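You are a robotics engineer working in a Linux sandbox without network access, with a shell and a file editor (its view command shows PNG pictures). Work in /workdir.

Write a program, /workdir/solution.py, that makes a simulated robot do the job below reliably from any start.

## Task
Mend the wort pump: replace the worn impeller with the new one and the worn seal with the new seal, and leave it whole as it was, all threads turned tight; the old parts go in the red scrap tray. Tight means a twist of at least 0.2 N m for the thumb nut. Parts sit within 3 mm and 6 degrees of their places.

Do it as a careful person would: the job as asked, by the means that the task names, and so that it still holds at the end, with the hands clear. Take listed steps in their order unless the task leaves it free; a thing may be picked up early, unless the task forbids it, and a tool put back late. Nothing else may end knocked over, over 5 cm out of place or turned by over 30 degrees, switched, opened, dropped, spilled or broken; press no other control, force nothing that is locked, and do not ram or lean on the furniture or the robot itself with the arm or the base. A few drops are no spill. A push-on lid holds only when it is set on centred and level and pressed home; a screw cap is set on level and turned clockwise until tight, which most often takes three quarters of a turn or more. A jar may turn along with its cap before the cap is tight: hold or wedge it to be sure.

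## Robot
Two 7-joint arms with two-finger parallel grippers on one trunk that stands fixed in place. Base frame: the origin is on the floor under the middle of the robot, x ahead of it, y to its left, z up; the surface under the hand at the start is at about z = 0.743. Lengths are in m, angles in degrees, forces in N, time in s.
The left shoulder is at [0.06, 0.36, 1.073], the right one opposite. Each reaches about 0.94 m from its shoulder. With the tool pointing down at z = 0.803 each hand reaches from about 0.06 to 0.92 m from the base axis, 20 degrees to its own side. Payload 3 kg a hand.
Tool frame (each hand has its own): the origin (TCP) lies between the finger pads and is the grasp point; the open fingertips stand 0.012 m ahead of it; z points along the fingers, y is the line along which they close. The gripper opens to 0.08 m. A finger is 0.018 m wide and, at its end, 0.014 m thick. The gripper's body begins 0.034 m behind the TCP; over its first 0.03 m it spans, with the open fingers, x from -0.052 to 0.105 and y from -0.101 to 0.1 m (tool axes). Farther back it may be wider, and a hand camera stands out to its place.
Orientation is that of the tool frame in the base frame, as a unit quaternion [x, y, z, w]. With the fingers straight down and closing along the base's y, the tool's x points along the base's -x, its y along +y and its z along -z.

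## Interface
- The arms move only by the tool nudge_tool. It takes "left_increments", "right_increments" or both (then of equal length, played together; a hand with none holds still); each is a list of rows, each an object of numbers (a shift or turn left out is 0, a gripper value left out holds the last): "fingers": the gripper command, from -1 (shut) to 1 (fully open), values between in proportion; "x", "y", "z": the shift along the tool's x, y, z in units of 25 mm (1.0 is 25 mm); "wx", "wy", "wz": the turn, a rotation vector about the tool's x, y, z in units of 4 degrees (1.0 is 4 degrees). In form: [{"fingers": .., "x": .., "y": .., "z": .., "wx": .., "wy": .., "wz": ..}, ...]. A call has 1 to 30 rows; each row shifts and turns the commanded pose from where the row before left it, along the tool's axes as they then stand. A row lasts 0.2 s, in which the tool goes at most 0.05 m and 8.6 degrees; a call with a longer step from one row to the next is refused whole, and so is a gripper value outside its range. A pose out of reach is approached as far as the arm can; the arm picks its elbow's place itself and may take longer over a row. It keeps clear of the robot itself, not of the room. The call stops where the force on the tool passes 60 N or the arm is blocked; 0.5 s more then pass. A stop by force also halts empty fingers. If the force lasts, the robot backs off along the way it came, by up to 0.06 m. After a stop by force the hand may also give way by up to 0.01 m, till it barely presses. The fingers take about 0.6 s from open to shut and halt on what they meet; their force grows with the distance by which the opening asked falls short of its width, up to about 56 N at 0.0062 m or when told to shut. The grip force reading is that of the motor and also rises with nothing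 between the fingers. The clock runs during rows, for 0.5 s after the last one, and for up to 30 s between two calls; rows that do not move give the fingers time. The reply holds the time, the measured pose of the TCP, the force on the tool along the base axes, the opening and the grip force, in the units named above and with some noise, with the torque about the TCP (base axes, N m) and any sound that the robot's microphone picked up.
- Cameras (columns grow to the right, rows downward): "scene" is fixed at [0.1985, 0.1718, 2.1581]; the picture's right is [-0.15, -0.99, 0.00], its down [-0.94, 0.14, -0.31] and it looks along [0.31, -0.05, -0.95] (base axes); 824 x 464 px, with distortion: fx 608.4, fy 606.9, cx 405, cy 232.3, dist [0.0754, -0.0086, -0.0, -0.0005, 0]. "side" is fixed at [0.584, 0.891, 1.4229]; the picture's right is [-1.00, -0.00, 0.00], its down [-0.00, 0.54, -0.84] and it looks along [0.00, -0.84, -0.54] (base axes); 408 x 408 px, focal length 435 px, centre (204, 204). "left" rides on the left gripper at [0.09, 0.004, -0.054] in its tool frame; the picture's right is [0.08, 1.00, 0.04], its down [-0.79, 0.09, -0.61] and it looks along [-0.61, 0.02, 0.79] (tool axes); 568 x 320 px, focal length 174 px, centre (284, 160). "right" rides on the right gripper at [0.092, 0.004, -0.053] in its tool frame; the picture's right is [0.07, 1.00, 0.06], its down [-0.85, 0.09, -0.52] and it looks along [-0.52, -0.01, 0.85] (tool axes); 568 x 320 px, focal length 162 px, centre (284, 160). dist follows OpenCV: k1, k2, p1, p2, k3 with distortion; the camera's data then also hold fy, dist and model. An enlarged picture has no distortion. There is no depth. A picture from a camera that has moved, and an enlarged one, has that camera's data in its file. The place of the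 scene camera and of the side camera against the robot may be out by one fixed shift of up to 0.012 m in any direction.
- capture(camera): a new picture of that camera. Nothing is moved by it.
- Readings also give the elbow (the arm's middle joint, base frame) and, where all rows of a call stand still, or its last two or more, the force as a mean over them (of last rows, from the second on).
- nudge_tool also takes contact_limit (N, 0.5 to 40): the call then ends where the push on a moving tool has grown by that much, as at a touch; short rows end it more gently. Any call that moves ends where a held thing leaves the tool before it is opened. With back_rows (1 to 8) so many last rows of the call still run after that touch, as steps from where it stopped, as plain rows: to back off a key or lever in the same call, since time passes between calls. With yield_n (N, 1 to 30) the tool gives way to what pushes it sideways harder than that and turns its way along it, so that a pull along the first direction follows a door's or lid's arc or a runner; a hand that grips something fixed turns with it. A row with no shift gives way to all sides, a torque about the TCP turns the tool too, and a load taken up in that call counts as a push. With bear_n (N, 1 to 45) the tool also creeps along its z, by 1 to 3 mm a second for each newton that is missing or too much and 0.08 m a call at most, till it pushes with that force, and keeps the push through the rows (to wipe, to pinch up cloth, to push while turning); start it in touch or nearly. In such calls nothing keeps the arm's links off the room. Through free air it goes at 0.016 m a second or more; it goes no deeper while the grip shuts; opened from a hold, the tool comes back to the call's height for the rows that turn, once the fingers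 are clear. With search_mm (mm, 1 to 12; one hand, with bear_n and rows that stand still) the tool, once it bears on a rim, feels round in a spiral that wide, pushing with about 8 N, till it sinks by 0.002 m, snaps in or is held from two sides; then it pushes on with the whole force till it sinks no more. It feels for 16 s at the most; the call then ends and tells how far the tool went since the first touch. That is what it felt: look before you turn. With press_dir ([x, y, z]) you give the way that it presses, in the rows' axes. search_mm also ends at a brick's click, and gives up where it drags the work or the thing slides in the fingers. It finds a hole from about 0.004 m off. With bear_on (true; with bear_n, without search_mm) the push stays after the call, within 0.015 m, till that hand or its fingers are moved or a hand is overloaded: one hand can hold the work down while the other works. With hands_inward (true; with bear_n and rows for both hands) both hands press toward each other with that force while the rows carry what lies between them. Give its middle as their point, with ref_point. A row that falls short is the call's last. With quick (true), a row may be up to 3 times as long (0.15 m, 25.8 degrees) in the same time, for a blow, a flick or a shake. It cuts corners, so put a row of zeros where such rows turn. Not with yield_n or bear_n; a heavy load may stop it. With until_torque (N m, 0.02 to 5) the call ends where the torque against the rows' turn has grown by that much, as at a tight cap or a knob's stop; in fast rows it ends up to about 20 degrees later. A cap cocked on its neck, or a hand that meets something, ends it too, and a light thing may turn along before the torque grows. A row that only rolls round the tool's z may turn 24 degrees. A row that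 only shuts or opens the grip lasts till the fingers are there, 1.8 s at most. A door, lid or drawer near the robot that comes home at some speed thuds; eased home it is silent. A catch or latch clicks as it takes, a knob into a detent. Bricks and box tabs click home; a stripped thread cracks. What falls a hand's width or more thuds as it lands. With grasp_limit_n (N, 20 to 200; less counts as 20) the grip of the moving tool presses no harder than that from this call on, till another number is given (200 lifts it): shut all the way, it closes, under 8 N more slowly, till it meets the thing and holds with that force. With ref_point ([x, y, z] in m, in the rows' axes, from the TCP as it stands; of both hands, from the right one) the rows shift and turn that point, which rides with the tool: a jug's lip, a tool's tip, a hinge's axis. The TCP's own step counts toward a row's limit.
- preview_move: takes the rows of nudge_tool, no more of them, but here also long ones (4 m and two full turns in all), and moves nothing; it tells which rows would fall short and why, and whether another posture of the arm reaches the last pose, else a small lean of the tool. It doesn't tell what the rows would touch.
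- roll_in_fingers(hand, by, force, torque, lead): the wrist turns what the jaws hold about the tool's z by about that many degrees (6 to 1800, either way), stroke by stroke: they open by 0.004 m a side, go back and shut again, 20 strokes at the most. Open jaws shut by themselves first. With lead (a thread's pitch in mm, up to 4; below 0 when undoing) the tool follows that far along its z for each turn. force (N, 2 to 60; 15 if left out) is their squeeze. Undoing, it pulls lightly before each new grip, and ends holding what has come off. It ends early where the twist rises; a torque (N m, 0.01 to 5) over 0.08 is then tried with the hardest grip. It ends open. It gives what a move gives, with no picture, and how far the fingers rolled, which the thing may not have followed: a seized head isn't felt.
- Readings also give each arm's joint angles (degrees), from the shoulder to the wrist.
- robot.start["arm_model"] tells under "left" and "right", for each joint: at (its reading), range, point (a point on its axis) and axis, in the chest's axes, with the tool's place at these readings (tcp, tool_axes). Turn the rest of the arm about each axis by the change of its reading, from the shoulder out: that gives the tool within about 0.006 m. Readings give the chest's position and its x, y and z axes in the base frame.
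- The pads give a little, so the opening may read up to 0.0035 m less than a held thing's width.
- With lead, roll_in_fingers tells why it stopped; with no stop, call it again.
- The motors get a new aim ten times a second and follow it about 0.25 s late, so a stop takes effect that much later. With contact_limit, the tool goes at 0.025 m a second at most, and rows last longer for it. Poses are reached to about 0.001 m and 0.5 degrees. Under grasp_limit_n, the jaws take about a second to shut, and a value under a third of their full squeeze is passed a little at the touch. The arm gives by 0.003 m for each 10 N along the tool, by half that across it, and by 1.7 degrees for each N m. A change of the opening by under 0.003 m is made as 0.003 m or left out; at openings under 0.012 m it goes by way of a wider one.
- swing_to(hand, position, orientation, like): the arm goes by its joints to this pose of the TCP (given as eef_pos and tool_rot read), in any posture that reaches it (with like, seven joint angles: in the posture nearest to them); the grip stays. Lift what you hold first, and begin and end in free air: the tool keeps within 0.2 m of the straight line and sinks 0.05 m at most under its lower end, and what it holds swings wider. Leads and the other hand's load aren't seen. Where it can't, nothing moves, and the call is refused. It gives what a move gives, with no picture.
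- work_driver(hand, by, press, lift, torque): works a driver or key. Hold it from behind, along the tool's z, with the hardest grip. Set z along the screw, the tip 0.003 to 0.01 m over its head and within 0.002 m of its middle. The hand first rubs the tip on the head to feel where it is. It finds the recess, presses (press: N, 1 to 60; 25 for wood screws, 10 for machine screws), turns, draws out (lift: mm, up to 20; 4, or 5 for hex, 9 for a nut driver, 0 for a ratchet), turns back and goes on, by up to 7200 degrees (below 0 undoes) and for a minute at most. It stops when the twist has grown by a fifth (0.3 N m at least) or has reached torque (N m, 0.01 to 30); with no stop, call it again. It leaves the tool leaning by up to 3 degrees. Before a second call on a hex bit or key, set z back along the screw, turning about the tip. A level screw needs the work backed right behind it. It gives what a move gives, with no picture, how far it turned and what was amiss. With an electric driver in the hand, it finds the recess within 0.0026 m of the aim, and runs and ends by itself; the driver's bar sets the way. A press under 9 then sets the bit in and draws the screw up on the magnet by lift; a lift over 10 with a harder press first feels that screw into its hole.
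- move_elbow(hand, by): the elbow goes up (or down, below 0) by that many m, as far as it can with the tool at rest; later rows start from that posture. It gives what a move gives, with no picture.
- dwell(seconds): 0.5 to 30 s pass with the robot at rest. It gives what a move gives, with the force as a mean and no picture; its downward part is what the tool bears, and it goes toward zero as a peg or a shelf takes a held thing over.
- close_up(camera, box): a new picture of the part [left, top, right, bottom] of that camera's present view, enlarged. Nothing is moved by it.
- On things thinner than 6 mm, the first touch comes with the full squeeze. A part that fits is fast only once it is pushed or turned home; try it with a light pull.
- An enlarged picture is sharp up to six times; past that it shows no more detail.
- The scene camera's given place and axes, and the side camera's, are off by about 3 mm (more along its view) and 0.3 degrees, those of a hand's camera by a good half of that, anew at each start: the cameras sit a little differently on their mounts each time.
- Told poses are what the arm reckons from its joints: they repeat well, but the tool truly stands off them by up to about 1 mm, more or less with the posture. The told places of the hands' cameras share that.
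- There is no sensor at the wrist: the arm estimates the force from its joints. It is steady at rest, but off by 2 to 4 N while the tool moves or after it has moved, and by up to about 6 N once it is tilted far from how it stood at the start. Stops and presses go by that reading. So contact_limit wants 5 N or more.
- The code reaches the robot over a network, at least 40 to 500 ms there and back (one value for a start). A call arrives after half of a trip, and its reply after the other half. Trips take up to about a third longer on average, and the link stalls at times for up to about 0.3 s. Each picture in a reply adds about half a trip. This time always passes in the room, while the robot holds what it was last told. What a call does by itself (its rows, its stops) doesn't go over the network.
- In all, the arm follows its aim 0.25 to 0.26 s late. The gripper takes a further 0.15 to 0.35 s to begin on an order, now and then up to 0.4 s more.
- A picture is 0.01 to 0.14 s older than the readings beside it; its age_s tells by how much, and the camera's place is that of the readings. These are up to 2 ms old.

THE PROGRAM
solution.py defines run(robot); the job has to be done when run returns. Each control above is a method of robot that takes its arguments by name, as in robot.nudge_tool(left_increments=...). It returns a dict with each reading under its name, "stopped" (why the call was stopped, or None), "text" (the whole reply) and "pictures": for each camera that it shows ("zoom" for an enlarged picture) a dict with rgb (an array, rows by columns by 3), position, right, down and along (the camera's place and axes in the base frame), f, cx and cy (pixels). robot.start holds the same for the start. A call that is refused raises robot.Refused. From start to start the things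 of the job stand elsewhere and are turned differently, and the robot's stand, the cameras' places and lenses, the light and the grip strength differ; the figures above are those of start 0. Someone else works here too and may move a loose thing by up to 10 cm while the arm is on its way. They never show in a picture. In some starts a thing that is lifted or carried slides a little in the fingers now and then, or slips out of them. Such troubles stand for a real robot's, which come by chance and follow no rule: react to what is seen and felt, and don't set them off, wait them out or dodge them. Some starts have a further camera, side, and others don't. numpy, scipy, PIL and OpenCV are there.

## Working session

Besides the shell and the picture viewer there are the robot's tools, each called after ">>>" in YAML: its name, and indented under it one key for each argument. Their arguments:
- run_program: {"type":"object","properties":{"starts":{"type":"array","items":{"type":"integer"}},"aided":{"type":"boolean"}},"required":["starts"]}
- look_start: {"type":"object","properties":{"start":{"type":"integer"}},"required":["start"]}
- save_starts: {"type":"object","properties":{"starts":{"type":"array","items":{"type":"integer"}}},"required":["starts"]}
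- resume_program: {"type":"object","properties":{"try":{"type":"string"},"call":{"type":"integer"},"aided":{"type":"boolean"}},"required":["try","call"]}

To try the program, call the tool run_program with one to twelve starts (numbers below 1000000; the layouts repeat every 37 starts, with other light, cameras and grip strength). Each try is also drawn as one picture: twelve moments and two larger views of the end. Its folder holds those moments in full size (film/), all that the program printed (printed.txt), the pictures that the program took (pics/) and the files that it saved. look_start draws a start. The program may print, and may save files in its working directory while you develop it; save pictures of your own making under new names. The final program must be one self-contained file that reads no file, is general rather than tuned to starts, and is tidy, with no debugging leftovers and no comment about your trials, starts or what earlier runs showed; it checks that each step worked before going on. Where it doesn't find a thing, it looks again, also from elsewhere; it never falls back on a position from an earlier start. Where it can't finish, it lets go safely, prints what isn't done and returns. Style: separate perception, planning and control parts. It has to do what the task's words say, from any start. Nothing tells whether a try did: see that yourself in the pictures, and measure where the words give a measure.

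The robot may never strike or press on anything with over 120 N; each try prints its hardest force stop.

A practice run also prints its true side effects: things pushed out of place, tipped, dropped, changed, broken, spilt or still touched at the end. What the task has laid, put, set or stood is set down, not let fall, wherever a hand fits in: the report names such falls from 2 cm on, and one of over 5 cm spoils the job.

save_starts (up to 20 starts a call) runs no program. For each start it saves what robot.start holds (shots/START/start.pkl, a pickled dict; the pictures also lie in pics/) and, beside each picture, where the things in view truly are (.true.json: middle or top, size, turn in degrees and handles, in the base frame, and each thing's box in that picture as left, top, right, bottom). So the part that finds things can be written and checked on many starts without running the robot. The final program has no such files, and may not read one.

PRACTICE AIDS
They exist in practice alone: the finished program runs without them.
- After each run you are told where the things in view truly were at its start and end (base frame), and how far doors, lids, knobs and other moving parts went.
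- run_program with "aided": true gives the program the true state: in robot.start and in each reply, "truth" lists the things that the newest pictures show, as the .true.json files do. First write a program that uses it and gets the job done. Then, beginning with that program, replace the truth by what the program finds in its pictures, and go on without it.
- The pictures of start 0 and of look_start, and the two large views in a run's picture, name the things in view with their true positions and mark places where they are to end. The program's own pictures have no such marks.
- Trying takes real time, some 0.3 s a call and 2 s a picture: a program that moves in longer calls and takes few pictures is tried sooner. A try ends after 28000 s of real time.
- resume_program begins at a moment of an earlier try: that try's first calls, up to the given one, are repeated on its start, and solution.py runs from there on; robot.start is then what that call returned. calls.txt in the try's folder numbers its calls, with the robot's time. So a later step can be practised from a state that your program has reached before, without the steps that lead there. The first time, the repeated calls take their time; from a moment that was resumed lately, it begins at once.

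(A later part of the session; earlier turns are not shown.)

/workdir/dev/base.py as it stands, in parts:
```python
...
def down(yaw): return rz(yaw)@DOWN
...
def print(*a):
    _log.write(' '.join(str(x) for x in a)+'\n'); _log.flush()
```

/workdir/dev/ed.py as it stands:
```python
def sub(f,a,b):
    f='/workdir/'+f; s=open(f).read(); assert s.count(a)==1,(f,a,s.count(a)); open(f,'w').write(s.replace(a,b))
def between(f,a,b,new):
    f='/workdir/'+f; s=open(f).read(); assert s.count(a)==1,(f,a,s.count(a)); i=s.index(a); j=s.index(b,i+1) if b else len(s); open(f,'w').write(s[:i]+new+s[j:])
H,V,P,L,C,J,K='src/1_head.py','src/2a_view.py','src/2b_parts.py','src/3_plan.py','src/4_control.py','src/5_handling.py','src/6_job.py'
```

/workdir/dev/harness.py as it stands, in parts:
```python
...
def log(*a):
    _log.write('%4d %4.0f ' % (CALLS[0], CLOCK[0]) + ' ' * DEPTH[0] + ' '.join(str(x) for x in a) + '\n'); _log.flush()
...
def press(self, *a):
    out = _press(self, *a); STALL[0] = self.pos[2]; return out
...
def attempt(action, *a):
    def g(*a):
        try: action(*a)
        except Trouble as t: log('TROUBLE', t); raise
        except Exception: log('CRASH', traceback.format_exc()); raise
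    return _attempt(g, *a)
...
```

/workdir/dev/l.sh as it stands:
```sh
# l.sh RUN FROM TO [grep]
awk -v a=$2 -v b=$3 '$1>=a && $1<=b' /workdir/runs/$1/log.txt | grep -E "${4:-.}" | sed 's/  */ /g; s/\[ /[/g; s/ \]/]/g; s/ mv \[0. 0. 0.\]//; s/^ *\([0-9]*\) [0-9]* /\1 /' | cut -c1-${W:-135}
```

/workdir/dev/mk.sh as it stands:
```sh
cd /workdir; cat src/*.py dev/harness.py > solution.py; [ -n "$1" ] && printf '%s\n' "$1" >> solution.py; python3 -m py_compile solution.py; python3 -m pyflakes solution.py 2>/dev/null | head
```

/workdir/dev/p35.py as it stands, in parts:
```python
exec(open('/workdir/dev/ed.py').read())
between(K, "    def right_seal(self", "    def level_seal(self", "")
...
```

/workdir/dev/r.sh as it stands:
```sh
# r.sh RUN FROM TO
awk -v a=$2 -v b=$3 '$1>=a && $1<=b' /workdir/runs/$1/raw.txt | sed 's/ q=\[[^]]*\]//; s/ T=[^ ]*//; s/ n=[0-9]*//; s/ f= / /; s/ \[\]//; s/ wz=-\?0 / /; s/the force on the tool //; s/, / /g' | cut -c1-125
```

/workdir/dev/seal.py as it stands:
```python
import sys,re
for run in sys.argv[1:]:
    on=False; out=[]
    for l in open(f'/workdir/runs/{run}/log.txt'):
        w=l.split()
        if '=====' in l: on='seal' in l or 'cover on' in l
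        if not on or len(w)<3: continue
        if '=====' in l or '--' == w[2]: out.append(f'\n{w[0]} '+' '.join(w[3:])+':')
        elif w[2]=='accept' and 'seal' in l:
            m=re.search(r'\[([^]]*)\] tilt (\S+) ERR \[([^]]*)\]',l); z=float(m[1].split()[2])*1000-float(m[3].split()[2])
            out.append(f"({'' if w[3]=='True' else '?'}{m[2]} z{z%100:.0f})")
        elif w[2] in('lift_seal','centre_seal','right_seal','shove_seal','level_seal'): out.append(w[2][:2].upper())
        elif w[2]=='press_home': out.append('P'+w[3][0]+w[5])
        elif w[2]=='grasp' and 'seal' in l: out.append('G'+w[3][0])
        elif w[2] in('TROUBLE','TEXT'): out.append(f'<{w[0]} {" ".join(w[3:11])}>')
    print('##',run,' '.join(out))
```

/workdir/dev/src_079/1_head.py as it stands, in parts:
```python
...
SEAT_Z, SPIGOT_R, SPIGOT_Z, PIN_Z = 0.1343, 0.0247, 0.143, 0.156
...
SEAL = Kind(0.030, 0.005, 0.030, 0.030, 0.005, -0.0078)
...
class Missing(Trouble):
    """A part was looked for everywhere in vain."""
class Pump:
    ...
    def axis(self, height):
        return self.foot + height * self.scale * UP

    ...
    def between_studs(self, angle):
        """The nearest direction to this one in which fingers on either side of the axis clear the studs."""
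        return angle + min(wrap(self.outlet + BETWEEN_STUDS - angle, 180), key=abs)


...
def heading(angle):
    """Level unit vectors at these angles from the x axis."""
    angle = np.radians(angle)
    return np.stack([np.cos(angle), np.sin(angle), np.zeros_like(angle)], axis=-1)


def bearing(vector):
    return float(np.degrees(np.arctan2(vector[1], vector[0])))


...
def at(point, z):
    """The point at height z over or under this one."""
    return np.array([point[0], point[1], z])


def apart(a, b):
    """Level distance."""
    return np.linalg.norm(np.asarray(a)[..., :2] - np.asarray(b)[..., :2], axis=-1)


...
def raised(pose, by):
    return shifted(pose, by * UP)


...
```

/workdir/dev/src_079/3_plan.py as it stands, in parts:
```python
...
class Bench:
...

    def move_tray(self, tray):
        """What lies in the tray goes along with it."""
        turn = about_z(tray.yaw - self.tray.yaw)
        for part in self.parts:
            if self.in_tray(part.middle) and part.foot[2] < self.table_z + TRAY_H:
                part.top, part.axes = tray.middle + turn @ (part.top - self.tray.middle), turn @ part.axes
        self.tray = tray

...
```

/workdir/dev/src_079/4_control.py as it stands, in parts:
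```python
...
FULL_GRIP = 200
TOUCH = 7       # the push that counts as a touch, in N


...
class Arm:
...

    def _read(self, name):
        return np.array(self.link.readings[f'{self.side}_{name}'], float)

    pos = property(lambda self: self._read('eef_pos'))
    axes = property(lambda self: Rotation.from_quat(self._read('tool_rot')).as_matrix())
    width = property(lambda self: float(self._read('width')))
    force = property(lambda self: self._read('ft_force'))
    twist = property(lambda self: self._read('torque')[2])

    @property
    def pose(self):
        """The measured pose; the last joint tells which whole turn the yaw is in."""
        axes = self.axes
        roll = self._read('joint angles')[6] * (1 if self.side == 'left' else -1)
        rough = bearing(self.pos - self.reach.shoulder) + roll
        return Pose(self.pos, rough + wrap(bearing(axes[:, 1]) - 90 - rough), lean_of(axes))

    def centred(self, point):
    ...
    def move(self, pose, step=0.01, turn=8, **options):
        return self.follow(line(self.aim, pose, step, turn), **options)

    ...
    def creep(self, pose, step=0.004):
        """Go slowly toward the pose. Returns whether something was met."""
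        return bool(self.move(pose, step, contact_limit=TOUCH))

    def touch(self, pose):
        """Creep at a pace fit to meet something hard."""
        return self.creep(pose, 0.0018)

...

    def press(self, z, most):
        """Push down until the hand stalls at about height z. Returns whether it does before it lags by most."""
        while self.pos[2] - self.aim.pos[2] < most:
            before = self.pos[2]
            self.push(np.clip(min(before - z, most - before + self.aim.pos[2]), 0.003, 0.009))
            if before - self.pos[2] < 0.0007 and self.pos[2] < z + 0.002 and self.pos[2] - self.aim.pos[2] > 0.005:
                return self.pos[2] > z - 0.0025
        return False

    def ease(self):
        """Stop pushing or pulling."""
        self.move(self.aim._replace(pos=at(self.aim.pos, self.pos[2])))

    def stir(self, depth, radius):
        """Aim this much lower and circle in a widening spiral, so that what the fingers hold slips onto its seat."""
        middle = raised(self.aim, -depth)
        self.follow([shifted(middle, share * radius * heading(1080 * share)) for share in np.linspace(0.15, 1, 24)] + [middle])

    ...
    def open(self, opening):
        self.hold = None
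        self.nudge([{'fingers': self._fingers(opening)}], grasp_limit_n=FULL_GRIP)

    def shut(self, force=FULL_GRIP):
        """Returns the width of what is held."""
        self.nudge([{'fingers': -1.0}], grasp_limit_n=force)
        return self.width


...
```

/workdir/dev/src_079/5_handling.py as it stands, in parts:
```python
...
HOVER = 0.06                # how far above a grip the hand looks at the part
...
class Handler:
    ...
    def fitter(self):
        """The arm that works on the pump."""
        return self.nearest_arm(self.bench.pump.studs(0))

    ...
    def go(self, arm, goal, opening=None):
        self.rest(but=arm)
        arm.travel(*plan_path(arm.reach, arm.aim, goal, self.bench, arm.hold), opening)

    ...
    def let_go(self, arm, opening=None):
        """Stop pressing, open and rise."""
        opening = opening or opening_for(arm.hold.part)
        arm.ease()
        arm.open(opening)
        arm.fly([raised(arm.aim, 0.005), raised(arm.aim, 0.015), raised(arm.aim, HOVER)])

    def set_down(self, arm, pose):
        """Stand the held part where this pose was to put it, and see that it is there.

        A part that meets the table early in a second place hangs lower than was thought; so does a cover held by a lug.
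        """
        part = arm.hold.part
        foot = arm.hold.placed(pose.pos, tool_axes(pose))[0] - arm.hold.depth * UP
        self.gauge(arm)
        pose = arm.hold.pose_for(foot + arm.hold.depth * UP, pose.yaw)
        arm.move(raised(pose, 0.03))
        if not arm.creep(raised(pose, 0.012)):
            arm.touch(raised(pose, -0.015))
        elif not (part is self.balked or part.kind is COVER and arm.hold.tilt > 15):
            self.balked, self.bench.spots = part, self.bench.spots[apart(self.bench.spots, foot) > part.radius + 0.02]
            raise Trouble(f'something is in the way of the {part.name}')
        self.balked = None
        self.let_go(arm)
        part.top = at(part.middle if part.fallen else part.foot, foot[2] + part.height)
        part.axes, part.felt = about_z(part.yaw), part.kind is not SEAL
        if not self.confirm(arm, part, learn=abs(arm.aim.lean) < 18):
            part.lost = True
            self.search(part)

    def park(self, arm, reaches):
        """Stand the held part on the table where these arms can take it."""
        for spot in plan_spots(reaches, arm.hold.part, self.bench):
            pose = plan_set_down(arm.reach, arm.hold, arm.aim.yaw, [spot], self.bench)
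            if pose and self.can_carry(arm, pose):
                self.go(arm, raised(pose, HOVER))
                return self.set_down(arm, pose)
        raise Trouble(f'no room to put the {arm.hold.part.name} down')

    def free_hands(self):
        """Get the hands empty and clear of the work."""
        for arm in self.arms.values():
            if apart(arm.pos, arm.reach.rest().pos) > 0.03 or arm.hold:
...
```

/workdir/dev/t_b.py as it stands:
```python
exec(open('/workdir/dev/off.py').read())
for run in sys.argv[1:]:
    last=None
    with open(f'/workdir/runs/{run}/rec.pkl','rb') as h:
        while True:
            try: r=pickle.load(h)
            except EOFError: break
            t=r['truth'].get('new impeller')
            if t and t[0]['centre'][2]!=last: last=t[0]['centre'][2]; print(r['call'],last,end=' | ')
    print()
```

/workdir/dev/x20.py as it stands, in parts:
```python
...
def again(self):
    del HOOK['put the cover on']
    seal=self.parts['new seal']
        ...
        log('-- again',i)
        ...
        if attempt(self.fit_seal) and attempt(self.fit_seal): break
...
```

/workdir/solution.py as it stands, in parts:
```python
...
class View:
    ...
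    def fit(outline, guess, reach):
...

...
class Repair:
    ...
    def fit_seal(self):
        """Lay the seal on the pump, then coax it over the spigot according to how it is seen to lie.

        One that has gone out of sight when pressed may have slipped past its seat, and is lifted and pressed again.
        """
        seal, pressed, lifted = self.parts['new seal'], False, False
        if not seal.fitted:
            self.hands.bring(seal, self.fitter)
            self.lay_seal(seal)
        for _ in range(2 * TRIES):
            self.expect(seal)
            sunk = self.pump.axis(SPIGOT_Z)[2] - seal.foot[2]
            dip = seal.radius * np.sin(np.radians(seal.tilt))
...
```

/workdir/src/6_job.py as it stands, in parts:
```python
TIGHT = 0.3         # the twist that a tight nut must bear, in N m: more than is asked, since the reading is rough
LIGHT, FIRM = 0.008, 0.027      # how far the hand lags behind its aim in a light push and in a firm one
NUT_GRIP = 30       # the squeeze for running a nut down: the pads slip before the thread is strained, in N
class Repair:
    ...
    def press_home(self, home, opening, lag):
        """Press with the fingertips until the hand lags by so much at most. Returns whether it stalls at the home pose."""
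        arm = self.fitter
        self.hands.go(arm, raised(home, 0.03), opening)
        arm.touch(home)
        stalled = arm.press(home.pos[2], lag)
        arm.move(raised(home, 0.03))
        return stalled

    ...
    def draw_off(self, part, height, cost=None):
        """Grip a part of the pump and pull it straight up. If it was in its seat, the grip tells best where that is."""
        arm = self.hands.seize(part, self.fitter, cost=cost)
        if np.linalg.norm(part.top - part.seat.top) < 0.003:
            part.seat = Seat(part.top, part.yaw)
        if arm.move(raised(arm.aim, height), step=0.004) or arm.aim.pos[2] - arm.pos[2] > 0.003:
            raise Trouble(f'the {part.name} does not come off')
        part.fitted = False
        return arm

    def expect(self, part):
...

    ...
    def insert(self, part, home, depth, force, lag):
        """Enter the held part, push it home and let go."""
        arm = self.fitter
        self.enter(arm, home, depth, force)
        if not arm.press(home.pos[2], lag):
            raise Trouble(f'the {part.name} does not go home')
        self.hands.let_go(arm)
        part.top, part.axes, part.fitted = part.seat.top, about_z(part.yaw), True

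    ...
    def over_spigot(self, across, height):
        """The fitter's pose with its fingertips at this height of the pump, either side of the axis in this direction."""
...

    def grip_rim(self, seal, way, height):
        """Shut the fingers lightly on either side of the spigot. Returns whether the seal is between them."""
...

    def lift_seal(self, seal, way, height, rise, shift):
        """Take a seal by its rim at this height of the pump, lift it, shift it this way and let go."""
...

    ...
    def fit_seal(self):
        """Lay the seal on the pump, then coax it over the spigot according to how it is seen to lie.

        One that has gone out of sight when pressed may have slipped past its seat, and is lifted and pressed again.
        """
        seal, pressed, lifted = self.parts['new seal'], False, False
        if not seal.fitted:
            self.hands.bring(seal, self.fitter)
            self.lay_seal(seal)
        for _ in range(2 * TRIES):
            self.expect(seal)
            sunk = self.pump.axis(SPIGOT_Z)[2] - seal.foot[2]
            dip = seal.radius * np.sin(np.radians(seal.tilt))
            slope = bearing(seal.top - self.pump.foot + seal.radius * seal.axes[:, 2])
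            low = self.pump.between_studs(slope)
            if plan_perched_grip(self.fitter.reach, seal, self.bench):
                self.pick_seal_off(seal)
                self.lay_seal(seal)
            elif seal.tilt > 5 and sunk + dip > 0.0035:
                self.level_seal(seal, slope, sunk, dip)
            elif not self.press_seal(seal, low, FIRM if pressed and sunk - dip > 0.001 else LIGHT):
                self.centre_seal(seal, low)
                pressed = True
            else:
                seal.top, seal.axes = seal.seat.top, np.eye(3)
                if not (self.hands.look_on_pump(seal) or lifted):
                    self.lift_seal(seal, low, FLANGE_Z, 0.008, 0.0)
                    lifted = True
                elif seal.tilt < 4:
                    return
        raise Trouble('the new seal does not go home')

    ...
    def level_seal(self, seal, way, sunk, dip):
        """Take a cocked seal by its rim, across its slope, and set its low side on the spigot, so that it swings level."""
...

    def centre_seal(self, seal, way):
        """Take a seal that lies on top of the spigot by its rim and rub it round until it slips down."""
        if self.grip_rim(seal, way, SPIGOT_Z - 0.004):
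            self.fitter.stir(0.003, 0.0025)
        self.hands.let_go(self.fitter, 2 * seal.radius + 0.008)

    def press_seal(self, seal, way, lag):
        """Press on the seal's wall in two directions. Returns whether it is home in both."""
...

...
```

```bash
cd /workdir && python3 dev/t_b.py 079_start62 079_start63 079_start58; sh dev/l.sh 079_start62 930 1140 | cut -c1-110; sh dev/r.sh 079_start62 960 1005
```

```text
6 0.773 | 308 0.831 | 315 0.773 | 325 0.965 | 343 0.894 | 563 0.9 | 
6 0.755 | 353 0.938 | 370 0.868 | 397 0.87 | 467 0.869 | 481 0.87 | 693 0.871 | 
6 0.755 | 388 0.814 | 395 0.755 | 410 0.754 | 428 0.817 | 435 0.755 | 445 0.931 | 462 0.861 | 493 0.862 | 556 0.861 | 630 0.862 | 660 0.863 | 
930 accept True new seal [0.711 0.267 0.901] tilt 14/13 ERR [-0. -0.4 -0.7] mv [-2.7 0. 1.7] look_on_pump 0.69
950 accept True new seal [0.713 0.266 0.904] tilt 2/3 ERR [-0.9 -0.6 0.2] mv [2.8 -0.3 3.] look_on_pump 0.72
955 press_home False z 7.5 
963 centre_seal new seal [0.713 0.266 0.904] tilt 2/0 ERR [-0.9 0.4 -0.8] 
972 accept True new seal [0.714 0.265 0.905] tilt 1/0 ERR [-0.2 -0.5 0.3] mv [0.7 -0.9 1.1] look_on_pump 0.73
977 press_home False z 9.2 
985 centre_seal new seal [0.714 0.265 0.905] tilt 1/0 ERR [0.8 -0.5 1.3] 
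991 accept True new seal [0.713 0.266 0.904] tilt 1/0 ERR [-0.1 0.3 0.1] mv [-1. 0.8 -1.2] look_on_pump 0.71
996 press_home False z 8.9 
1004 centre_seal new seal [0.713 0.266 0.904] tilt 1/1 ERR [-0.1 0.3 0.1] 
1010 accept True new seal [0.713 0.265 0.905] tilt 1/1 ERR [-0.1 -0.6 0.8] mv [0. -0.8 0.7] look_on_pump 0.74
1015 press_home False z 8.8 
1023 centre_seal new seal [0.713 0.265 0.905] tilt 1/1 ERR [-0.1 -0.6 0.8] 
1029 accept True new seal [0.712 0.266 0.904] tilt 1/1 ERR [-0.6 -0.4 0.2] mv [-0.5 0.2 -0.6] look_on_pump 0.7
1034 press_home False z 8.9 
1042 centre_seal new seal [0.712 0.266 0.904] tilt 1/1 ERR [-0.6 0.6 0.2] 
1048 accept True new seal [0.713 0.265 0.904] tilt 1/1 ERR [-0.2 0.4 0.4] mv [0.4 -0.2 0.2] look_on_pump 0.73
1053 press_home False z 8.7 
1061 centre_seal new seal [0.713 0.265 0.904] tilt 1/1 ERR [-0.2 -0.6 0.4] 
1070 accept True new seal [0.713 0.266 0.904] tilt 1/1 ERR [-0.3 -0. -0.] mv [-0. 0.5 -0.4] look_on_pump 0.75
1075 press_home False z 8.7 
1083 centre_seal new seal [0.713 0.266 0.904] tilt 1/1 ERR [-1.3 -0. -0.] 
1092 accept True new seal [0.713 0.266 0.904] tilt 1/1 ERR [-1.1 -0.4 0.2] mv [0.2 -0.4 0.2] look_on_pump 0.74
1097 press_home False z 8.6 
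1105 centre_seal new seal [0.713 0.266 0.904] tilt 1/1 ERR [-0.1 -0.4 0.2] 
1111 accept True new seal [0.712 0.266 0.903] tilt 2/1 ERR [-0.7 -0.1 -0.6] mv [-0.6 0.4 -0.7] look_on_pump 0.
1117 press_home False z 4.9 
1125 centre_seal new seal [0.712 0.266 0.903] tilt 2/1 ERR [-1.7 -0.1 3.4] 
1125 TROUBLE the new seal does not go home
1131 accept True new seal [0.713 0.266 0.9] tilt 2/1 ERR [-0.6 -0. -0.1] mv [1. 0.2 -3.5] look_on_pump 0.65
1137 press_home False z 4.3 
960 l dz=3.0 p=[0.7136 0.2663 0.9106] F=[-2.7 -0.7 4.4] w=0.063 
961 l dz=-3.6 p=[0.7132 0.2663 0.9119] F=[-1.2 -1.3 -1.2] w=0.063 
962 l dz=0.0 f=0.796 [200] p=[0.7139 0.2657 0.9116] F=[-0.4 -0.7 -0.6] w=0.072 
963 l dz=-60.0 p=[0.7134 0.2658 0.971] F=[-1.6 -0.7 -0.5] w=0.072 
964 l dz=0.4 f=1.0 p=[0.7132 0.2657 0.9712] F=[-1.3 -0.7 0.2] w=0.0798 
966 l dz=0.2 wz=90 f=1.0 p=[0.7134 0.2662 0.9711] F=[-0.1 -0.4 0.1] w=0.0798 
968 l dz=0.2 wz=-180 f=1.0 p=[0.7132 0.266 0.9706] F=[-1.0 -1.8 0.7] w=0.0798 
970 l dz=0.0 wz=238 f=1.0 p=[0.7132 0.2656 0.9707] F=[-1.9 -2.3 -1.5] w=0.0798 
971 l dz=0.0 wz=32 f=1.0 p=[0.7129 0.2661 0.9708] F=[1.0 -1.6 1.2] w=0.0798 
973 l dz=30.1 wz=-65 f=0.463 p=[0.7133 0.2659 0.9401] F=[-1.3 -0.4 -0.3] w=0.0588 
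974 l dz=30.0 [7] p=[0.7138 0.2661 0.9198] F=[-0.1 -0.8 1.6] w=0.0588 : changed by as much as was asked; the 
975 l dz=8.0 p=[0.7139 0.266 0.9196] F=[-5.0 -0.4 16.0] w=0.0591 
976 l dz=3.0 p=[0.7139 0.2659 0.9195] F=[-6.8 0.3 21.5] w=0.0591 
977 l dz=-31.5 p=[0.7135 0.2658 0.9399] F=[0.9 -2.1 -2.9] w=0.0588 
978 l dz=-9.7 p=[0.7132 0.266 0.95] F=[1.0 -3.0 -0.6] w=0.0588 
979 l dz=0.0 f=0.846 p=[0.7132 0.2661 0.9501] F=[1.3 -3.1 -0.4] w=0.0738 
980 l dz=40.1 [7] p=[0.7131 0.2661 0.9107] F=[0.1 -1.4 2.2] w=0.0738 
981 l dz=0.0 f=-1.0 [25] p=[0.7135 0.2658 0.9108] F=[2.3 -3.1 3.1] w=0.0624 
982 l dz=3.0 p=[0.7128 0.2659 0.9105] F=[-1.2 -1.5 7.4] w=0.0624 
983 l dz=-3.5 p=[0.7127 0.266 0.9105] F=[0.4 -1.4 2.1] w=0.0624 
984 l dz=0.0 f=0.796 [200] p=[0.7127 0.266 0.9105] F=[0.5 -0.8 1.4] w=0.0723 
985 l dz=-60.0 p=[0.7127 0.2669 0.9712] F=[0.3 -1.2 -0.9] w=0.0723 
986 l dz=0.4 f=1.0 p=[0.7131 0.2674 0.9695] F=[-0.2 -0.2 -0.2] w=0.0801 
988 l dz=-0.2 wz=-90 f=1.0 p=[0.7132 0.2664 0.9704] F=[0.6 -0.3 -0.5] w=0.0801 
990 l dz=0.0 wz=-90 f=1.0 p=[0.7129 0.2664 0.9704] F=[-1.6 -1.6 -0.7] w=0.0801 
992 l dz=30.0 wz=75 f=0.463 p=[0.7132 0.2668 0.9402] F=[-0.2 -1.5 -1.5] w=0.0591 
993 l dz=30.0 [7] p=[0.7136 0.2665 0.9195] F=[-0.1 1.3 1.3] w=0.0591 : changed by as much as was asked; the 
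994 l dz=8.0 p=[0.7136 0.2665 0.9193] F=[-5.7 2.5 14.6] w=0.0588 
995 l dz=3.0 p=[0.7136 0.2665 0.9192] F=[-7.7 2.7 20.0] w=0.0588 
996 l dz=-31.8 p=[0.7132 0.2666 0.9394] F=[-1.3 -0.3 -2.9] w=0.0591 
997 l dz=-9.7 p=[0.7131 0.2666 0.95] F=[-0.3 -1.0 -2.0] w=0.0591 
998 l dz=0.0 f=0.846 p=[0.7131 0.2666 0.9502] F=[-0.8 -1.5 -2.5] w=0.0741 
999 l dz=40.1 [7] p=[0.7136 0.2664 0.9104] F=[-2.1 -1.8 0.7] w=0.0741 
1000 l dz=0.0 f=-1.0 [25] p=[0.7128 0.2658 0.9106] F=[-3.6 -1.4 1.0] w=0.063 
1001 l dz=3.0 p=[0.7129 0.2658 0.9105] F=[-6.4 -0.7 7.0] w=0.063 
1002 l dz=-3.5 p=[0.7128 0.2659 0.9105] F=[0.2 -2.2 0.9] w=0.063 
1003 l dz=0.0 f=0.796 [200] p=[0.713 0.2668 0.9103] F=[-0.6 0.3 0.4] w=0.072 
1004 l dz=-60.0 p=[0.7128 0.2669 0.9704] F=[0.2 -2.0 -1.6] w=0.072 
1005 l dz=0.2 f=1.0 p=[0.7127 0.2668 0.9705] F=[0.1 -2.3 -1.1] w=0.0801 
```

```bash
cd /workdir && for r in runs/07[3-9]_*; do python3 dev/seal.py $(basename $r) 2>/dev/null | tr '\n' ' ' | python3 -c "
import sys,re
s=sys.stdin.read(); t=re.findall(r'CE (?:<[^>]*> )?\(([^)]*)\) (P[TF]|\(|GT)',s)
if t: print(s.split()[1], ' '.join(b for a,b in t))"; done; cat dev/x20.py
```

```text
073_start31 PT
073_start54 PT
074_start49 PT
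075_start72 PT
077_start55 PT PT
077_start58 PF PF PT
077_start62 PT PT PF PF PF PT
078_start58 ( PT
078_start62 PT PT PT PF PT PT PT PF PF PT
078_start63 PT
078_start65 PT
079_start45 PT
079_start55 ( PT ( (
079_start58 PT ( PT (
079_start62 PT PT PF PT PT PF PF PF PF PT PF PF PT PF PF PF PF PF PF PF PF PF PT
079_start66 PT (
079_start68 ( (
079_start69 PT (
079_start73 PT PT PT
CAP[:]=[1600,45]; UNTIL='put the cover on'
def again(self):
    del HOOK['put the cover on']
    seal=self.parts['new seal']
    for i,(a,rise,sh) in enumerate(((22,0.012,0.0025),(90,0.018,0.0025),(137,0.016,-0.0025),(43,0.012,-0.003),(158,0.018,0.003),(90,0.012,-0.003))):
        log('-- again',i)
        self.lift_seal(seal,self.pump.outlet+a,SEAT_Z,rise,sh); seal.top=self.pump.axis(SPIGOT_Z)
        if attempt(self.fit_seal) and attempt(self.fit_seal): break
HOOK['put the cover on']=again
```

```bash
cd /workdir && cat > dev/p36.py <<'EOF'
exec(open('/workdir/dev/ed.py').read())
sub(C, """TOUCH = 7       # the push that counts as a touch, in N
""", """TOUCH, HARDEST = 7, 52      # the push that counts as a touch, and that at which pressing ends, in N
SWAY = 0.3      # a pressing hand gives upward, and by this share of that outward from its shoulder
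""")
between(C, "    def press(self, z, most):", "    def ease(self):", '''    def press(self, home, most):
        """Push straight down until the hand stalls at about this point. Returns whether it does before it lags by most."""
        inward, sunk, stalled = heading(bearing(self.reach.shoulder - home)), 0.0, False
        while self.lag < most and self.force[2] < HARDEST and not stalled:
            before = self.pos[2]
            depth = np.clip(min(before - home[2], most - self.lag, 0.027 - self.lag + sunk), 0.003, 0.009)
            aim = at(home, self.aim.pos[2] - depth) + SWAY * (self.lag + depth - min(sunk, depth)) * inward
            if self.move(self.aim._replace(pos=aim), step=0.003):
                break
            sunk = before - self.pos[2]
            stalled = sunk < 0.0007 and self.pos[2] < home[2] + 0.002 and self.lag > 0.005
        end, self._free_moves = self.pos[2], 0
        self.move(self.aim._replace(pos=at(home, end)))
        return stalled and end > home[2] - 0.0025

''')
sub(C, """    twist = property(lambda self: self._read('torque')[2])
""", """    twist = property(lambda self: self._read('torque')[2])
    lag = property(lambda self: self.pos[2] - self.aim.pos[2])
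""")
sub(K, "LIGHT, FIRM = 0.008, 0.027 ", "LIGHT, FIRM = 0.009, 0.034 ")
sub(K, "stalled = arm.press(home.pos[2], lag)", "stalled = arm.press(home.pos, lag)")
sub(K, "if not arm.press(home.pos[2], lag):", "if not arm.press(home.pos, lag):")
sub(K, "or arm.aim.pos[2] - arm.pos[2] > 0.003:", "or arm.lag < -0.003:")
sub(L, """    def move_tray(self, tray):""", '''    def shun(self, place, radius):
        """Nothing is to be put down here again."""
        self.spots = self.spots[apart(self.spots, place) > radius]

    def move_tray(self, tray):''')
sub(J, """            self.balked, self.bench.spots = part, self.bench.spots[apart(self.bench.spots, foot) > part.radius + 0.02]
""", """            self.balked = part
            self.bench.shun(foot, part.radius + 0.02)
""")
sub(J, """                self.go(arm, raised(pose, HOVER))
                return self.set_down(arm, pose)
""", """                try:
                    self.go(arm, raised(pose, HOVER))
                except Trouble:
                    self.bench.shun(spot, 0.07 if arm.hold else 0.0)
                    raise
                return self.set_down(arm, pose)
""")
EOF
python3 dev/p36.py && grep -n "=====" runs/079_start74/log.txt | sed -n 8p; grep -n "=====" runs/079_start62/log.txt | tail -3; sh dev/mk.sh "RESUME=('079_start74',336,'fit the new impeller'); UNTIL='put the cover on'"; sed -n 330,345p runs/079_start74/calls.txt | cut -c1-100
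```

```text
60: 336  564 ===== fit the new impeller
58: 297  570 ===== fit the new impeller
70: 339  638 ===== fit the new seal
83: 410  772 ===== put the cover on
330 556.6 s nudge_tool
331 558.2 s nudge_tool
332 560.8 s nudge_tool
333 561.5 s nudge_tool
334 562.7 s nudge_tool
335 564.0 s nudge_tool
336 564.1 s close_up
337 567.2 s nudge_tool
338 569.9 s swing_to
339 570.9 s nudge_tool
340 573.9 s swing_to
341 575.6 s nudge_tool
342 575.7 s close_up
343 577.8 s nudge_tool
344 580.1 s nudge_tool
345 581.6 s nudge_tool
```

```bash
cd /workdir && cat > dev/p37.py <<'EOF'
exec(open('/workdir/dev/ed.py').read())
sub(C, "0.027 - self.lag + sunk)", "(HARDEST - self.force[2]) / STIFFNESS)")
sub(C, """SWAY = 0.3      # a pressing hand gives upward, and by this share of that outward from its shoulder
""", """STIFFNESS, SWAY = 1500, 0.3     # a pressing hand gives upward (N/m), and by this share of that outward from its shoulder
""")
EOF
python3 dev/p37.py && sh dev/mk.sh "RESUME=('079_start74',336,'fit the new impeller'); UNTIL='put the cover on'" && echo ok
```

```text
ok
```

>>> resume_program:
  try: "079_start74"
  call: 336
  aided: true

```text
start 74: the program ran to its end; ended at 797 s after 138 calls; force stops 0; side effects: none; picture: runs/080_start74/film.png
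truly, at the start (base frame, m): new impeller middle [0.571, 0.304, 0.766], turned 157.0 degrees; new seal middle [0.792, 0.355, 0.761], turned -165.0 degrees; pump cover middle [0.68, 0.163, 0.924], turned -89.0 degrees; thumb nut middle [0.729, 0.147, 0.92], turned 138.0 degrees; thumb nut middle [0.679, 0.223, 0.92], turned -109.0 degrees; thumb nut middle [0.632, 0.145, 0.92], turned 109.0 degrees; worn impeller middle [0.68, 0.169, 0.885], turned -89.0 degrees; scrap tray top [0.69, -0.105, 0.748], turned -105.0 degrees
truly, at the end (base frame, m): new impeller middle [0.68, 0.169, 0.886], turned 152.0 degrees; new seal middle [0.68, 0.169, 0.887], turned -176.0 degrees; pump cover middle [0.681, 0.163, 0.924], turned -89.0 degrees; thumb nut middle [0.471, 0.169, 0.765], turned -118.0 degrees; thumb nut middle [0.5, 0.065, 0.765], turned -18.0 degrees; thumb nut middle [0.65, 0.393, 0.765], turned -132.0 degrees; worn impeller middle [0.648, -0.091, 0.77], turned -89.0 degrees; worn seal middle [0.728, -0.115, 0.75], turned -71.0 degrees; scrap tray top [0.69, -0.105, 0.748], turned -105.0 degrees; seal rest middle [0.79, 0.354, 0.751], turned -69.0 degrees; red scrap tray middle [0.69, -0.105, 0.76], turned -105.0 degrees; leaflet middle [1.006, -0.051, 0.882], turned -99.0 degrees
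Setback: the cover slipped out of the fingers.
The pump is mended.
```

```bash
cd /workdir && sh dev/l.sh 080_start74 345 480 | cut -c1-120; sh dev/r.sh 080_start74 350 375; grep -B5 -A0 "" runs/080_start74/raw.txt | awk '{print}' | grep -E "F=\[[^]]*, [1-9][0-9]\.[0-9]\]" | sed 's/ q=\[[^]]*\]//' | cut -c1-110 | tail -22
```

```text
346 gauge l y-30 l0 w46.4 new impeller [0.57 0.305 0.766] tilt 0/0 ERR [-0.9 0.9 -0.] dy -0.4 sup 0.70
346 grasp True l y-30 l0 w46.4 new impeller [0.57 0.305 0.766] tilt 0/0 ERR [-0.9 0.9 -0.] dy -0.4 
349 gauge l y-42 l0 w46.4 new impeller [0.68 0.17 0.956] tilt 0/0 ERR [0.1 1. -0.2] dy 0.4 sup 0.63
353 enter l y-43 l0 w45.6 new impeller [0.679 0.17 0.927] tilt 2/2 ERR [-0.5 0.6 -0.7] dy -7.7 
373 press_home True z 0.9 
373 ===== fit the new seal
377 accept True new seal [0.791 0.356 0.762] tilt 0/0 ERR [-1.1 0.7 0.9] mv [-3.3 -1.7 8.] confirm 0.99
381 gauge l y-45 l0 w4.6 new seal [0.79 0.357 0.762] tilt 0/0 ERR [-1. 0.6 0.9] mv [-0.9 0.9 0.] sup 0.97
381 grasp True l y-45 l0 w4.6 new seal [0.79 0.357 0.762] tilt 0/0 ERR [-1. 0.6 0.9] 
384 gauge l y-60 l0 w4.2 new seal [0.679 0.17 0.935] tilt 1/0 ERR [-0.5 -0. 0.1] mv [-0.1 -1. -0.7] sup 0.98
393 accept True new seal [0.678 0.172 0.893] tilt 11/11 ERR [-0.9 0.8 -0.] mv [-2.1 2.1 2.6] look_on_pump 0.76
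404 level_seal new seal [0.678 0.172 0.893] tilt 11/0 ERR [-1.9 2.8 -1.] 
408 accept True new seal [0.679 0.17 0.894] tilt 1/0 ERR [-1. 0.9 -0.5] mv [1.3 -2.2 0.6] look_on_pump 0.76
416 press_home True z -0.1 
423 press_home True z 0.2 
430 accept True new seal [0.68 0.169 0.886] tilt 1/0 ERR [-0.2 0.3 -0.7] mv [-0.1 -0.7 -0.2] look_on_pump 0.67
430 ===== see that the impeller is still home
436 press_home True z 1.1 
436 ===== put the cover on
440 accept True cover [0.441 0.425 0.778] tilt 0/0 ERR [-1.4 -0. 0.1] dy 0.1 mv [-0.4 -0.3 0.] confirm 0.97
444 gauge l y-89 l0 w24.3 cover [0.441 0.426 0.778] tilt 0/0 ERR [-1. 0.2 0.1] dy 0.1 sup 0.92
444 grasp True l y-89 l0 w24.3 cover [0.441 0.426 0.778] tilt 0/0 ERR [-1. 0.2 0.1] dy 0.1 
445 !MOVED pump cover [0.4419 0.4253 0.778] -> [0.4452 0.4372 0.778] -89.0 -101.0 0
445 TROUBLE the cover slipped out of the fingers
453 accept True cover [0.446 0.438 0.778] tilt 0/0 ERR [0.9 0.8 0.1] dy -0.1 mv [5.9 12.6 -110.] search 0.99
453 ===== put the cover on
456 accept True cover [0.444 0.437 0.778] tilt 0/0 ERR [-1.5 0.1 0.1] dy 0.3 mv [-2.4 -0.7 0.] confirm 0.93
460 gauge l y-101 l0 w24.3 cover [0.444 0.437 0.778] tilt 0/0 ERR [-0.8 -0. 0.1] dy 0.3 sup 0.91
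460 grasp True l y-101 l0 w24.3 cover [0.444 0.437 0.778] tilt 0/0 ERR [-0.8 -0. 0.1] dy 0.3 
463 gauge l y-89 l0 w24.3 cover [0.68 0.17 0.995] tilt 0/0 ERR [-0.2 1.1 -0.5] dy -0.1 sup 0.87
465 enter l y-89 l0 w24.3 cover [0.681 0.17 0.924] tilt 0/0 ERR [-0.2 1. -0.3] dy 0.2 
474 accept True cover [0.68 0.17 0.924] tilt 0/0 ERR [-0.7 0.7 -0.1] dy 0.2 mv [0.1 -0.1 0.] look_on_pump 0.77
350 l dz=7.1 p=[0.6798 0.1704 0.9719] F=[0.9 1.9 1.0] w=0.0456 
351 l dz=53.3 [7] p=[0.68 0.1702 0.9528] F=[0.6 0.3 2.3] w=0.0456 : changed by as much as was asked; the 
352 l dz=3.0 p=[0.68 0.1702 0.9528] F=[-1.0 1.1 7.9] w=0.0456 
353 l dz=0.0 [30 5 [-0.0018670272787877518 0.0007156271582505515 0.9999980010414575]] p=[0.6787 0.1696 0.9503] F=[1.7 7.1 6.7
354 l dz=9.0 p=[0.6791 0.17 0.9501] F=[4.5 5.4 17.8] w=0.0456 
355 l dz=9.0 p=[0.6782 0.1697 0.9481] F=[6.6 4.5 30.6] w=0.0456 
356 l dz=9.0 p=[0.6778 0.17 0.9442] F=[7.0 5.3 39.3] w=0.0456 
357 l dz=8.5 p=[0.6781 0.1699 0.9369] F=[7.5 5.6 40.9] w=0.0456 
358 l dz=7.4 p=[0.6782 0.1701 0.9292] F=[7.2 6.1 41.3] w=0.0456 
359 l dz=7.1 p=[0.6787 0.1699 0.9228] F=[5.5 7.8 41.6] w=0.0456 
360 l dz=6.9 p=[0.679 0.1701 0.9175] F=[5.6 5.6 44.5] w=0.0456 
361 l dz=5.0 p=[0.6789 0.1698 0.9123] F=[9.0 7.1 42.6] w=0.0456 
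362 l dz=4.3 p=[0.6792 0.1699 0.9089] F=[6.4 6.9 45.0] w=0.0456 
363 l dz=3.0 p=[0.6792 0.1699 0.9084] F=[6.7 8.7 51.3] w=0.0456 
364 l dz=-27.3 p=[0.6795 0.1698 0.9084] F=[2.1 6.7 5.1] w=0.0456 
365 l dz=0.0 p=[0.6795 0.1698 0.9084] F=[2.1 6.7 5.1] w=0.0456 
366 l dz=0.0 f=0.526 [200] p=[0.6793 0.1697 0.9089] F=[1.5 1.0 1.4] w=0.0616 
367 l dz=-60.0 p=[0.6777 0.1665 0.9665] F=[-0.5 -1.5 0.7] w=0.0616 
368 l dz=16.8 f=-0.7 p=[0.6797 0.1699 0.95] F=[0.6 -0.3 0.9] w=0.0122 
369 l dz=30.2 [7] p=[0.6799 0.1701 0.9205] F=[0.3 1.4 4.0] w=0.0122 
370 l dz=3.0 p=[0.6798 0.1701 0.9205] F=[0.8 2.4 8.0] w=0.0122 
371 l dz=3.0 p=[0.6798 0.1701 0.9204] F=[-0.1 1.3 13.0] w=0.0122 
372 l dz=-6.8 p=[0.6799 0.1701 0.9205] F=[0.1 2.2 3.4] w=0.0122 
373 l dz=-29.2 p=[0.6798 0.1702 0.9491] F=[1.7 0.6 -0.7] w=0.0122 
374 l dz=-160.7 p=[0.6796 0.1698 1.1095] F=[1.7 1.9 0.1] w=0.0122 
354 l n=4 dz=9.0 wz=-0 f= [] p=[0.6791, 0.17, 0.9501] F=[4.5, 5.4, 17.8] T=-0.08 w=0.0456 
355 l n=4 dz=9.0 wz=0 f= [] p=[0.6782, 0.1697, 0.9481] F=[6.6, 4.5, 30.6] T=0.11 w=0.0456 
356 l n=4 dz=9.0 wz=0 f= [] p=[0.6778, 0.17, 0.9442] F=[7.0, 5.3, 39.3] T=0.36 w=0.0456 
357 l n=3 dz=8.5 wz=0 f= [] p=[0.6781, 0.1699, 0.9369] F=[7.5, 5.6, 40.9] T=0.04 w=0.0456 
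358 l n=3 dz=7.4 wz=0 f= [] p=[0.6782, 0.1701, 0.9292] F=[7.2, 6.1, 41.3] T=0.2 w=0.0456 
359 l n=3 dz=7.1 wz=0 f= [] p=[0.6787, 0.1699, 0.9228] F=[5.5, 7.8, 41.6] T=0.08 w=0.0456 
360 l n=3 dz=6.9 wz=0 f= [] p=[0.679, 0.1701, 0.9175] F=[5.6, 5.6, 44.5] T=0.3 w=0.0456 
361 l n=2 dz=5.0 wz=0 f= [] p=[0.6789, 0.1698, 0.9123] F=[9.0, 7.1, 42.6] T=0.2 w=0.0456 
362 l n=2 dz=4.3 wz=0 f= [] p=[0.6792, 0.1699, 0.9089] F=[6.4, 6.9, 45.0] T=0.13 w=0.0456 
363 l n=2 dz=3.0 wz=0 f= [] p=[0.6792, 0.1699, 0.9084] F=[6.7, 8.7, 51.3] T=0.13 w=0.0456 
371 l n=2 dz=3.0 wz=0 f= [] p=[0.6798, 0.1701, 0.9204] F=[-0.1, 1.3, 13.0] T=0.21 w=0.0122 
412 l n=2 dz=4.1 wz=0 f= [] p=[0.6789, 0.1708, 0.9019] F=[0.4, 2.8, 10.8] T=0.09 w=0.0581 
413 l n=2 dz=3.0 wz=0 f= [] p=[0.6791, 0.1705, 0.9009] F=[0.2, 3.0, 14.4] T=0.06 w=0.0581 
414 l n=2 dz=3.0 wz=0 f= [] p=[0.679, 0.1705, 0.9008] F=[2.0, 2.0, 19.2] T=0.05 w=0.0581 
421 l n=2 dz=3.0 wz=0 f= [] p=[0.6806, 0.1697, 0.9012] F=[2.5, 0.5, 10.5] T=0.04 w=0.0581 
434 l n=2 dz=3.0 wz=0 f= [] p=[0.6797, 0.1703, 0.9206] F=[2.5, 0.9, 12.1] T=0.02 w=0.0118 
467 l n=2 dz=3.0 wz=0 f= [] p=[0.6802, 0.1707, 0.943] F=[2.8, -0.1, 10.0] T=0.02 w=0.0243 
```

```bash
cd /workdir && cat > dev/p38.py <<'EOF'
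exec(open('/workdir/dev/ed.py').read())
sub(C, "STIFFNESS, SWAY = 1500, 0.3 ", "STIFFNESS, SWAY = 1500, 0.2 ")
between(C, "        inward, sunk, stalled = heading", "    def ease(self):", '''        inward, sunk, near, stalled = heading(bearing(self.reach.shoulder - home)), 0.0, False, False
        while (near or self.lag < most) and not stalled:
            before = self.pos[2]
            depth = np.clip(min(before - home[2], most - self.lag, (HARDEST - self.force[2]) / STIFFNESS), 0.003, 0.009)
            aim = at(home, self.aim.pos[2] - depth) + SWAY * (self.lag + depth - min(sunk, depth)) * inward
            stopped = self.move(self.aim._replace(pos=aim), step=0.003)
            sunk, near = before - self.pos[2], -0.0025 < self.pos[2] - home[2] < 0.002
            stalled = stopped or self.force[2] > HARDEST or (sunk < 0.0007 and self.pos[2] < home[2] + 0.002 and self.lag > 0.005)
        self._free_moves = 0
        self.move(self.aim._replace(pos=at(home, self.pos[2])))
        return bool(near)

''')
sub(K, """    def centre_seal(self, seal, way):
        \"\"\"Take a seal that lies on top of the spigot by its rim and rub it round until it slips down.\"\"\"
        if self.grip_rim(seal, way, SPIGOT_Z - 0.004):
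            self.fitter.stir(0.003, 0.0025)""", """    def centre_seal(self, seal, way):
        \"\"\"Take a seal that lies on top of the spigot by its rim and rub it round until it slips down.\"\"\"
        if self.grip_rim(seal, way, SPIGOT_Z - 0.004):
            self.fitter.stir(0.003, 0.0025)""")
EOF
python3 dev/p38.py && cat > dev/x21.py <<'EOF'
CAP[:]=[1500,25]; RESUME=('079_start62',410,'put the cover on'); UNTIL='put the cover on'
def again(self):
    del HOOK['put the cover on']
    seal=self.parts['new seal']; arm=self.fitter
    def gripstir(force,depth,radius):
        def f(way):
            grip=self.over_spigot(way,SPIGOT_Z-0.004)
            self.hands.go(arm, raised(grip, 0.04), 2 * seal.radius + 0.01)
            if not arm.creep(grip):
                log('w',arm.shut(force)); arm.stir(depth,radius)
            self.hands.let_go(arm, 2 * seal.radius + 0.008)
        return f
    def topstir(depth,radius):
        def f(way):
            pose=self.over_spigot(way,SPIGOT_Z+SEAL.height)
            self.hands.go(arm, raised(pose, 0.02), 2 * seal.radius - 2*seal.grip_width)
            arm.touch(raised(pose,-0.006)); arm.stir(depth,radius); arm.move(raised(pose,0.02))
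        return f
    variants=[('cur',gripstir(25,0.003,0.0025)),('top',topstir(0.003,0.004)),('wide',gripstir(20,0.003,0.0045)),('deep',gripstir(20,0.008,0.006))]
    k=0
    for i in range(40):
        a=(22,90,137,43,158)[i%5]
        self.lift_seal(seal,self.pump.outlet+a,SEAT_Z,0.0125,(0.0012,-0.0012)[i%2]); seal.top=self.pump.axis(SPIGOT_Z)
        self.expect(seal); low=self.pump.between_studs(bearing(seal.top - self.pump.foot + seal.radius * seal.axes[:, 2]))
        done = seal.tilt<5 and self.press_seal(seal,low,LIGHT)
        if seal.tilt<5 and not done:
            for j in range(4):
                name,f=variants[k%4]; k+=1; f(low); done=self.press_seal(seal,low,LIGHT); log('-- VARIANT',name,done)
                if done: break
        if not done and attempt(self.fit_seal) and attempt(self.fit_seal): break
    raise Missing('end')
HOOK['put the cover on']=again
EOF
sh dev/mk.sh "$(cat dev/x21.py)" && echo ok
```

```text
ok
```

>>> resume_program:
  try: "079_start62"
  call: 410
  aided: true

```text
start 62: the program ran to its end; ended at 2279 s after 849 calls; force stops 0; side effects: the hand isn't clear of pump seal; picture: runs/081_start62/film.png
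truly, at the start (base frame, m): new impeller middle [0.87, 0.382, 0.773], turned 23.0 degrees; new seal middle [0.806, 0.486, 0.769], turned -13.0 degrees; pump cover middle [0.714, 0.26, 0.933], turned -82.0 degrees; thumb nut middle [0.766, 0.251, 0.931], turned -98.0 degrees; thumb nut middle [0.706, 0.321, 0.931], turned -145.0 degrees; thumb nut middle [0.667, 0.237, 0.929], turned -140.0 degrees; scrap tray top [0.703, -0.149, 0.754], turned -68.0 degrees
truly, at the end (base frame, m): new impeller middle [0.713, 0.267, 0.894], turned 29.0 degrees; new seal middle [0.714, 0.267, 0.901], turned -27.0 degrees; pump cover middle [0.426, 0.224, 0.785], turned -82.0 degrees; thumb nut middle [0.53, 0.364, 0.772], turned 173.0 degrees; thumb nut middle [0.666, 0.065, 0.772], turned 96.0 degrees; thumb nut middle [0.581, 0.139, 0.762], turned -55.0 degrees; worn impeller middle [0.659, -0.158, 0.777], turned -67.0 degrees; worn seal middle [0.745, -0.136, 0.756], turned -82.0 degrees; scrap tray top [0.703, -0.15, 0.754], turned -68.0 degrees; seal rest middle [0.808, 0.486, 0.758], turned -102.0 degrees; leaflet middle [1.058, 0.102, 0.885], turned -66.0 degrees; red scrap tray middle [0.703, -0.15, 0.764], turned -68.0 degrees
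Setback: cap reached.
Setback: cap reached.
Setback: end.
Setback: cap reached.
Setback: cap reached.
Not done: put the cover on.
```

```bash
cd /workdir; grep VARIANT runs/081_start62/log.txt | awk '{printf "%s:%s:%s ", $1,$5,$6}'; echo; python3 dev/t_b.py 081_start62; python3 dev/seal.py 081_start62 | cut -c1-700
```

```text
534:cur:False 544:top:False 558:wide:False 572:deep:False 651:cur:False 662:top:False 677:wide:False 693:deep:False 768:cur:False 778:top:False 793:wide:False 808:deep:False 949:cur:False 959:top:False 973:wide:False 987:deep:False 1063:cur:False 1073:top:False 1087:wide:False 1101:deep:False 
420 0.894 | 
## 081_start62 
410 put the cover on: LI (12/11 z1) (11/11 z1) LE (1/1 z4) PF8.4 CE (2/0 z4) PF8.2 CE (1/0 z4) PT0.2 PT-0.0 (1/0 z95) LI (2/3 z3) PF9.0 PF7.8 
534 VARIANT cur False: PF7.3 
544 VARIANT top False: PF7.2 
558 VARIANT wide False: PF5.9 
572 VARIANT deep False: (0/1 z1) PF5.6 CE (1/0 z1) PT-0.1 PT0.6 (2/0 z95) LI (5/5 z2) PF4.2 PF4.5 
651 VARIANT cur False: PF4.2 
662 VARIANT top False: PF3.7 
677 VARIANT wide False: PF2.7 
693 VARIANT deep False: (0/1 z98) PF2.7 CE (1/1 z98) PT0.3 PT0.3 (1/1 z96) LI (3/3 z3) PF6.7 PF6.9 
768 VARIANT cur False: PF6.4 
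778 VARIANT top False: PF5.8 
793 VARIANT wide False: PF4.5 
808 VARIANT deep False: (1/0 z100) PF4.5 CE (1/0 z0) PT0.2 PT-0.0 (1/0 z95) LI (13/12 z1) (12/12 z1) LE (4/4 z2) PF6.3 CE (1/0 z2) PT-0.3 PT-0.3 (1/0 z95) LI (2/2 z4) PF9.0 PF8.1 
949 VARIANT cur False: PF7.7 
959 VARIANT top False: PF7.3 
973 VARIANT wide False: PF6.2 
987 VARIANT deep False: (1/0 z2) PF6.3 CE (0/0 z1) PT0.5 PT0.3 (1/1 z96) LI (3/3 z4) PF9.1 PF9.1 
1063 VARIANT cur False: PF7.9 
1073 VARIANT top False: PF7.7 
1087 VARIANT wide False: PF6.8 
1101 VARIANT deep False: (1/1 z2) PF6.9 CE (1/1 z2) PT0.5 PT-0.1 (2/0 z96) LI (5/6 z1) (5/6 z1) LE (6/6 z2) LE (5/6 z2) LE (5/6 z1) LE (6/6 z2) LE (5/6 z2) LE (5/5 z1) <1259 cap reached> <1259 cap reached> <1259 cap reached> <1259 cap reached> <1259 end> <1259 cap reached> <1259 cap reached> <1259 cap reached> <1259 cap reached>
```

```bash
cd /workdir && cat > dev/p39.py <<'EOF'
exec(open('/workdir/dev/ed.py').read())
sub(K, "seal, pressed, lifted = self.parts['new seal'], False, False", "seal, levelled, pressed, lifted = self.parts['new seal'], 0, 0, False")
sub(K, """            elif seal.tilt > 5 and sunk + dip > 0.0035:
                self.level_seal(seal, slope, sunk, dip)
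            elif not self.press_seal(seal, low, FIRM if pressed and sunk - dip > 0.001 else LIGHT):
                self.centre_seal(seal, low)
                pressed = True
""", """            elif seal.tilt > 5 + 2 * (levelled % 3) and sunk + dip > 0.0035:
                self.level_seal(seal, slope, sunk, dip)
                levelled += 1
            elif not self.press_seal(seal, low, FIRM if pressed + (sunk - dip > 0.001) > 1 else LIGHT):
                self.centre_seal(seal, low)
                pressed += 1
""")
EOF
python3 dev/p39.py && sh dev/mk.sh && echo ok
```

```text
ok
```

```bash
cd /workdir && cat > dev/p40.py <<'EOF'
exec(open('/workdir/dev/ed.py').read())
sub(K, "seal, levelled, pressed, lifted = self.parts['new seal'], 0, 0, False", "seal, cocked, pressed, lifted = self.parts['new seal'], 5, 0, False")
sub(K, "seal.tilt > 5 + 2 * (levelled % 3) and", "seal.tilt > cocked and")
sub(K, "levelled += 1\n", "cocked = seal.tilt + 2 if seal.tilt < 8 else 5\n")
sub(K, """        One that has gone out of sight when pressed may have slipped past its seat, and is lifted and pressed again.
""", """        One that stays a little cocked, or does not follow a light push, may just be a tight fit.
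        One that has gone out of sight when pressed may have slipped past its seat, and is lifted and pressed again.
""")
EOF
python3 dev/p40.py && sh dev/mk.sh && rm -rf dev/src_082 && cp -r src dev/src_082 && tail -3 solution.py
```

```text
    out = [(t, wrap_step(t, f), *a) for t, f, *a in _steps(self)]; titles = [s[0] for s in out]
    return out[titles.index(RESUME[2]) if RESUME else 0:titles.index(UNTIL) + 1 if UNTIL else None]
Repair.steps = steps
```

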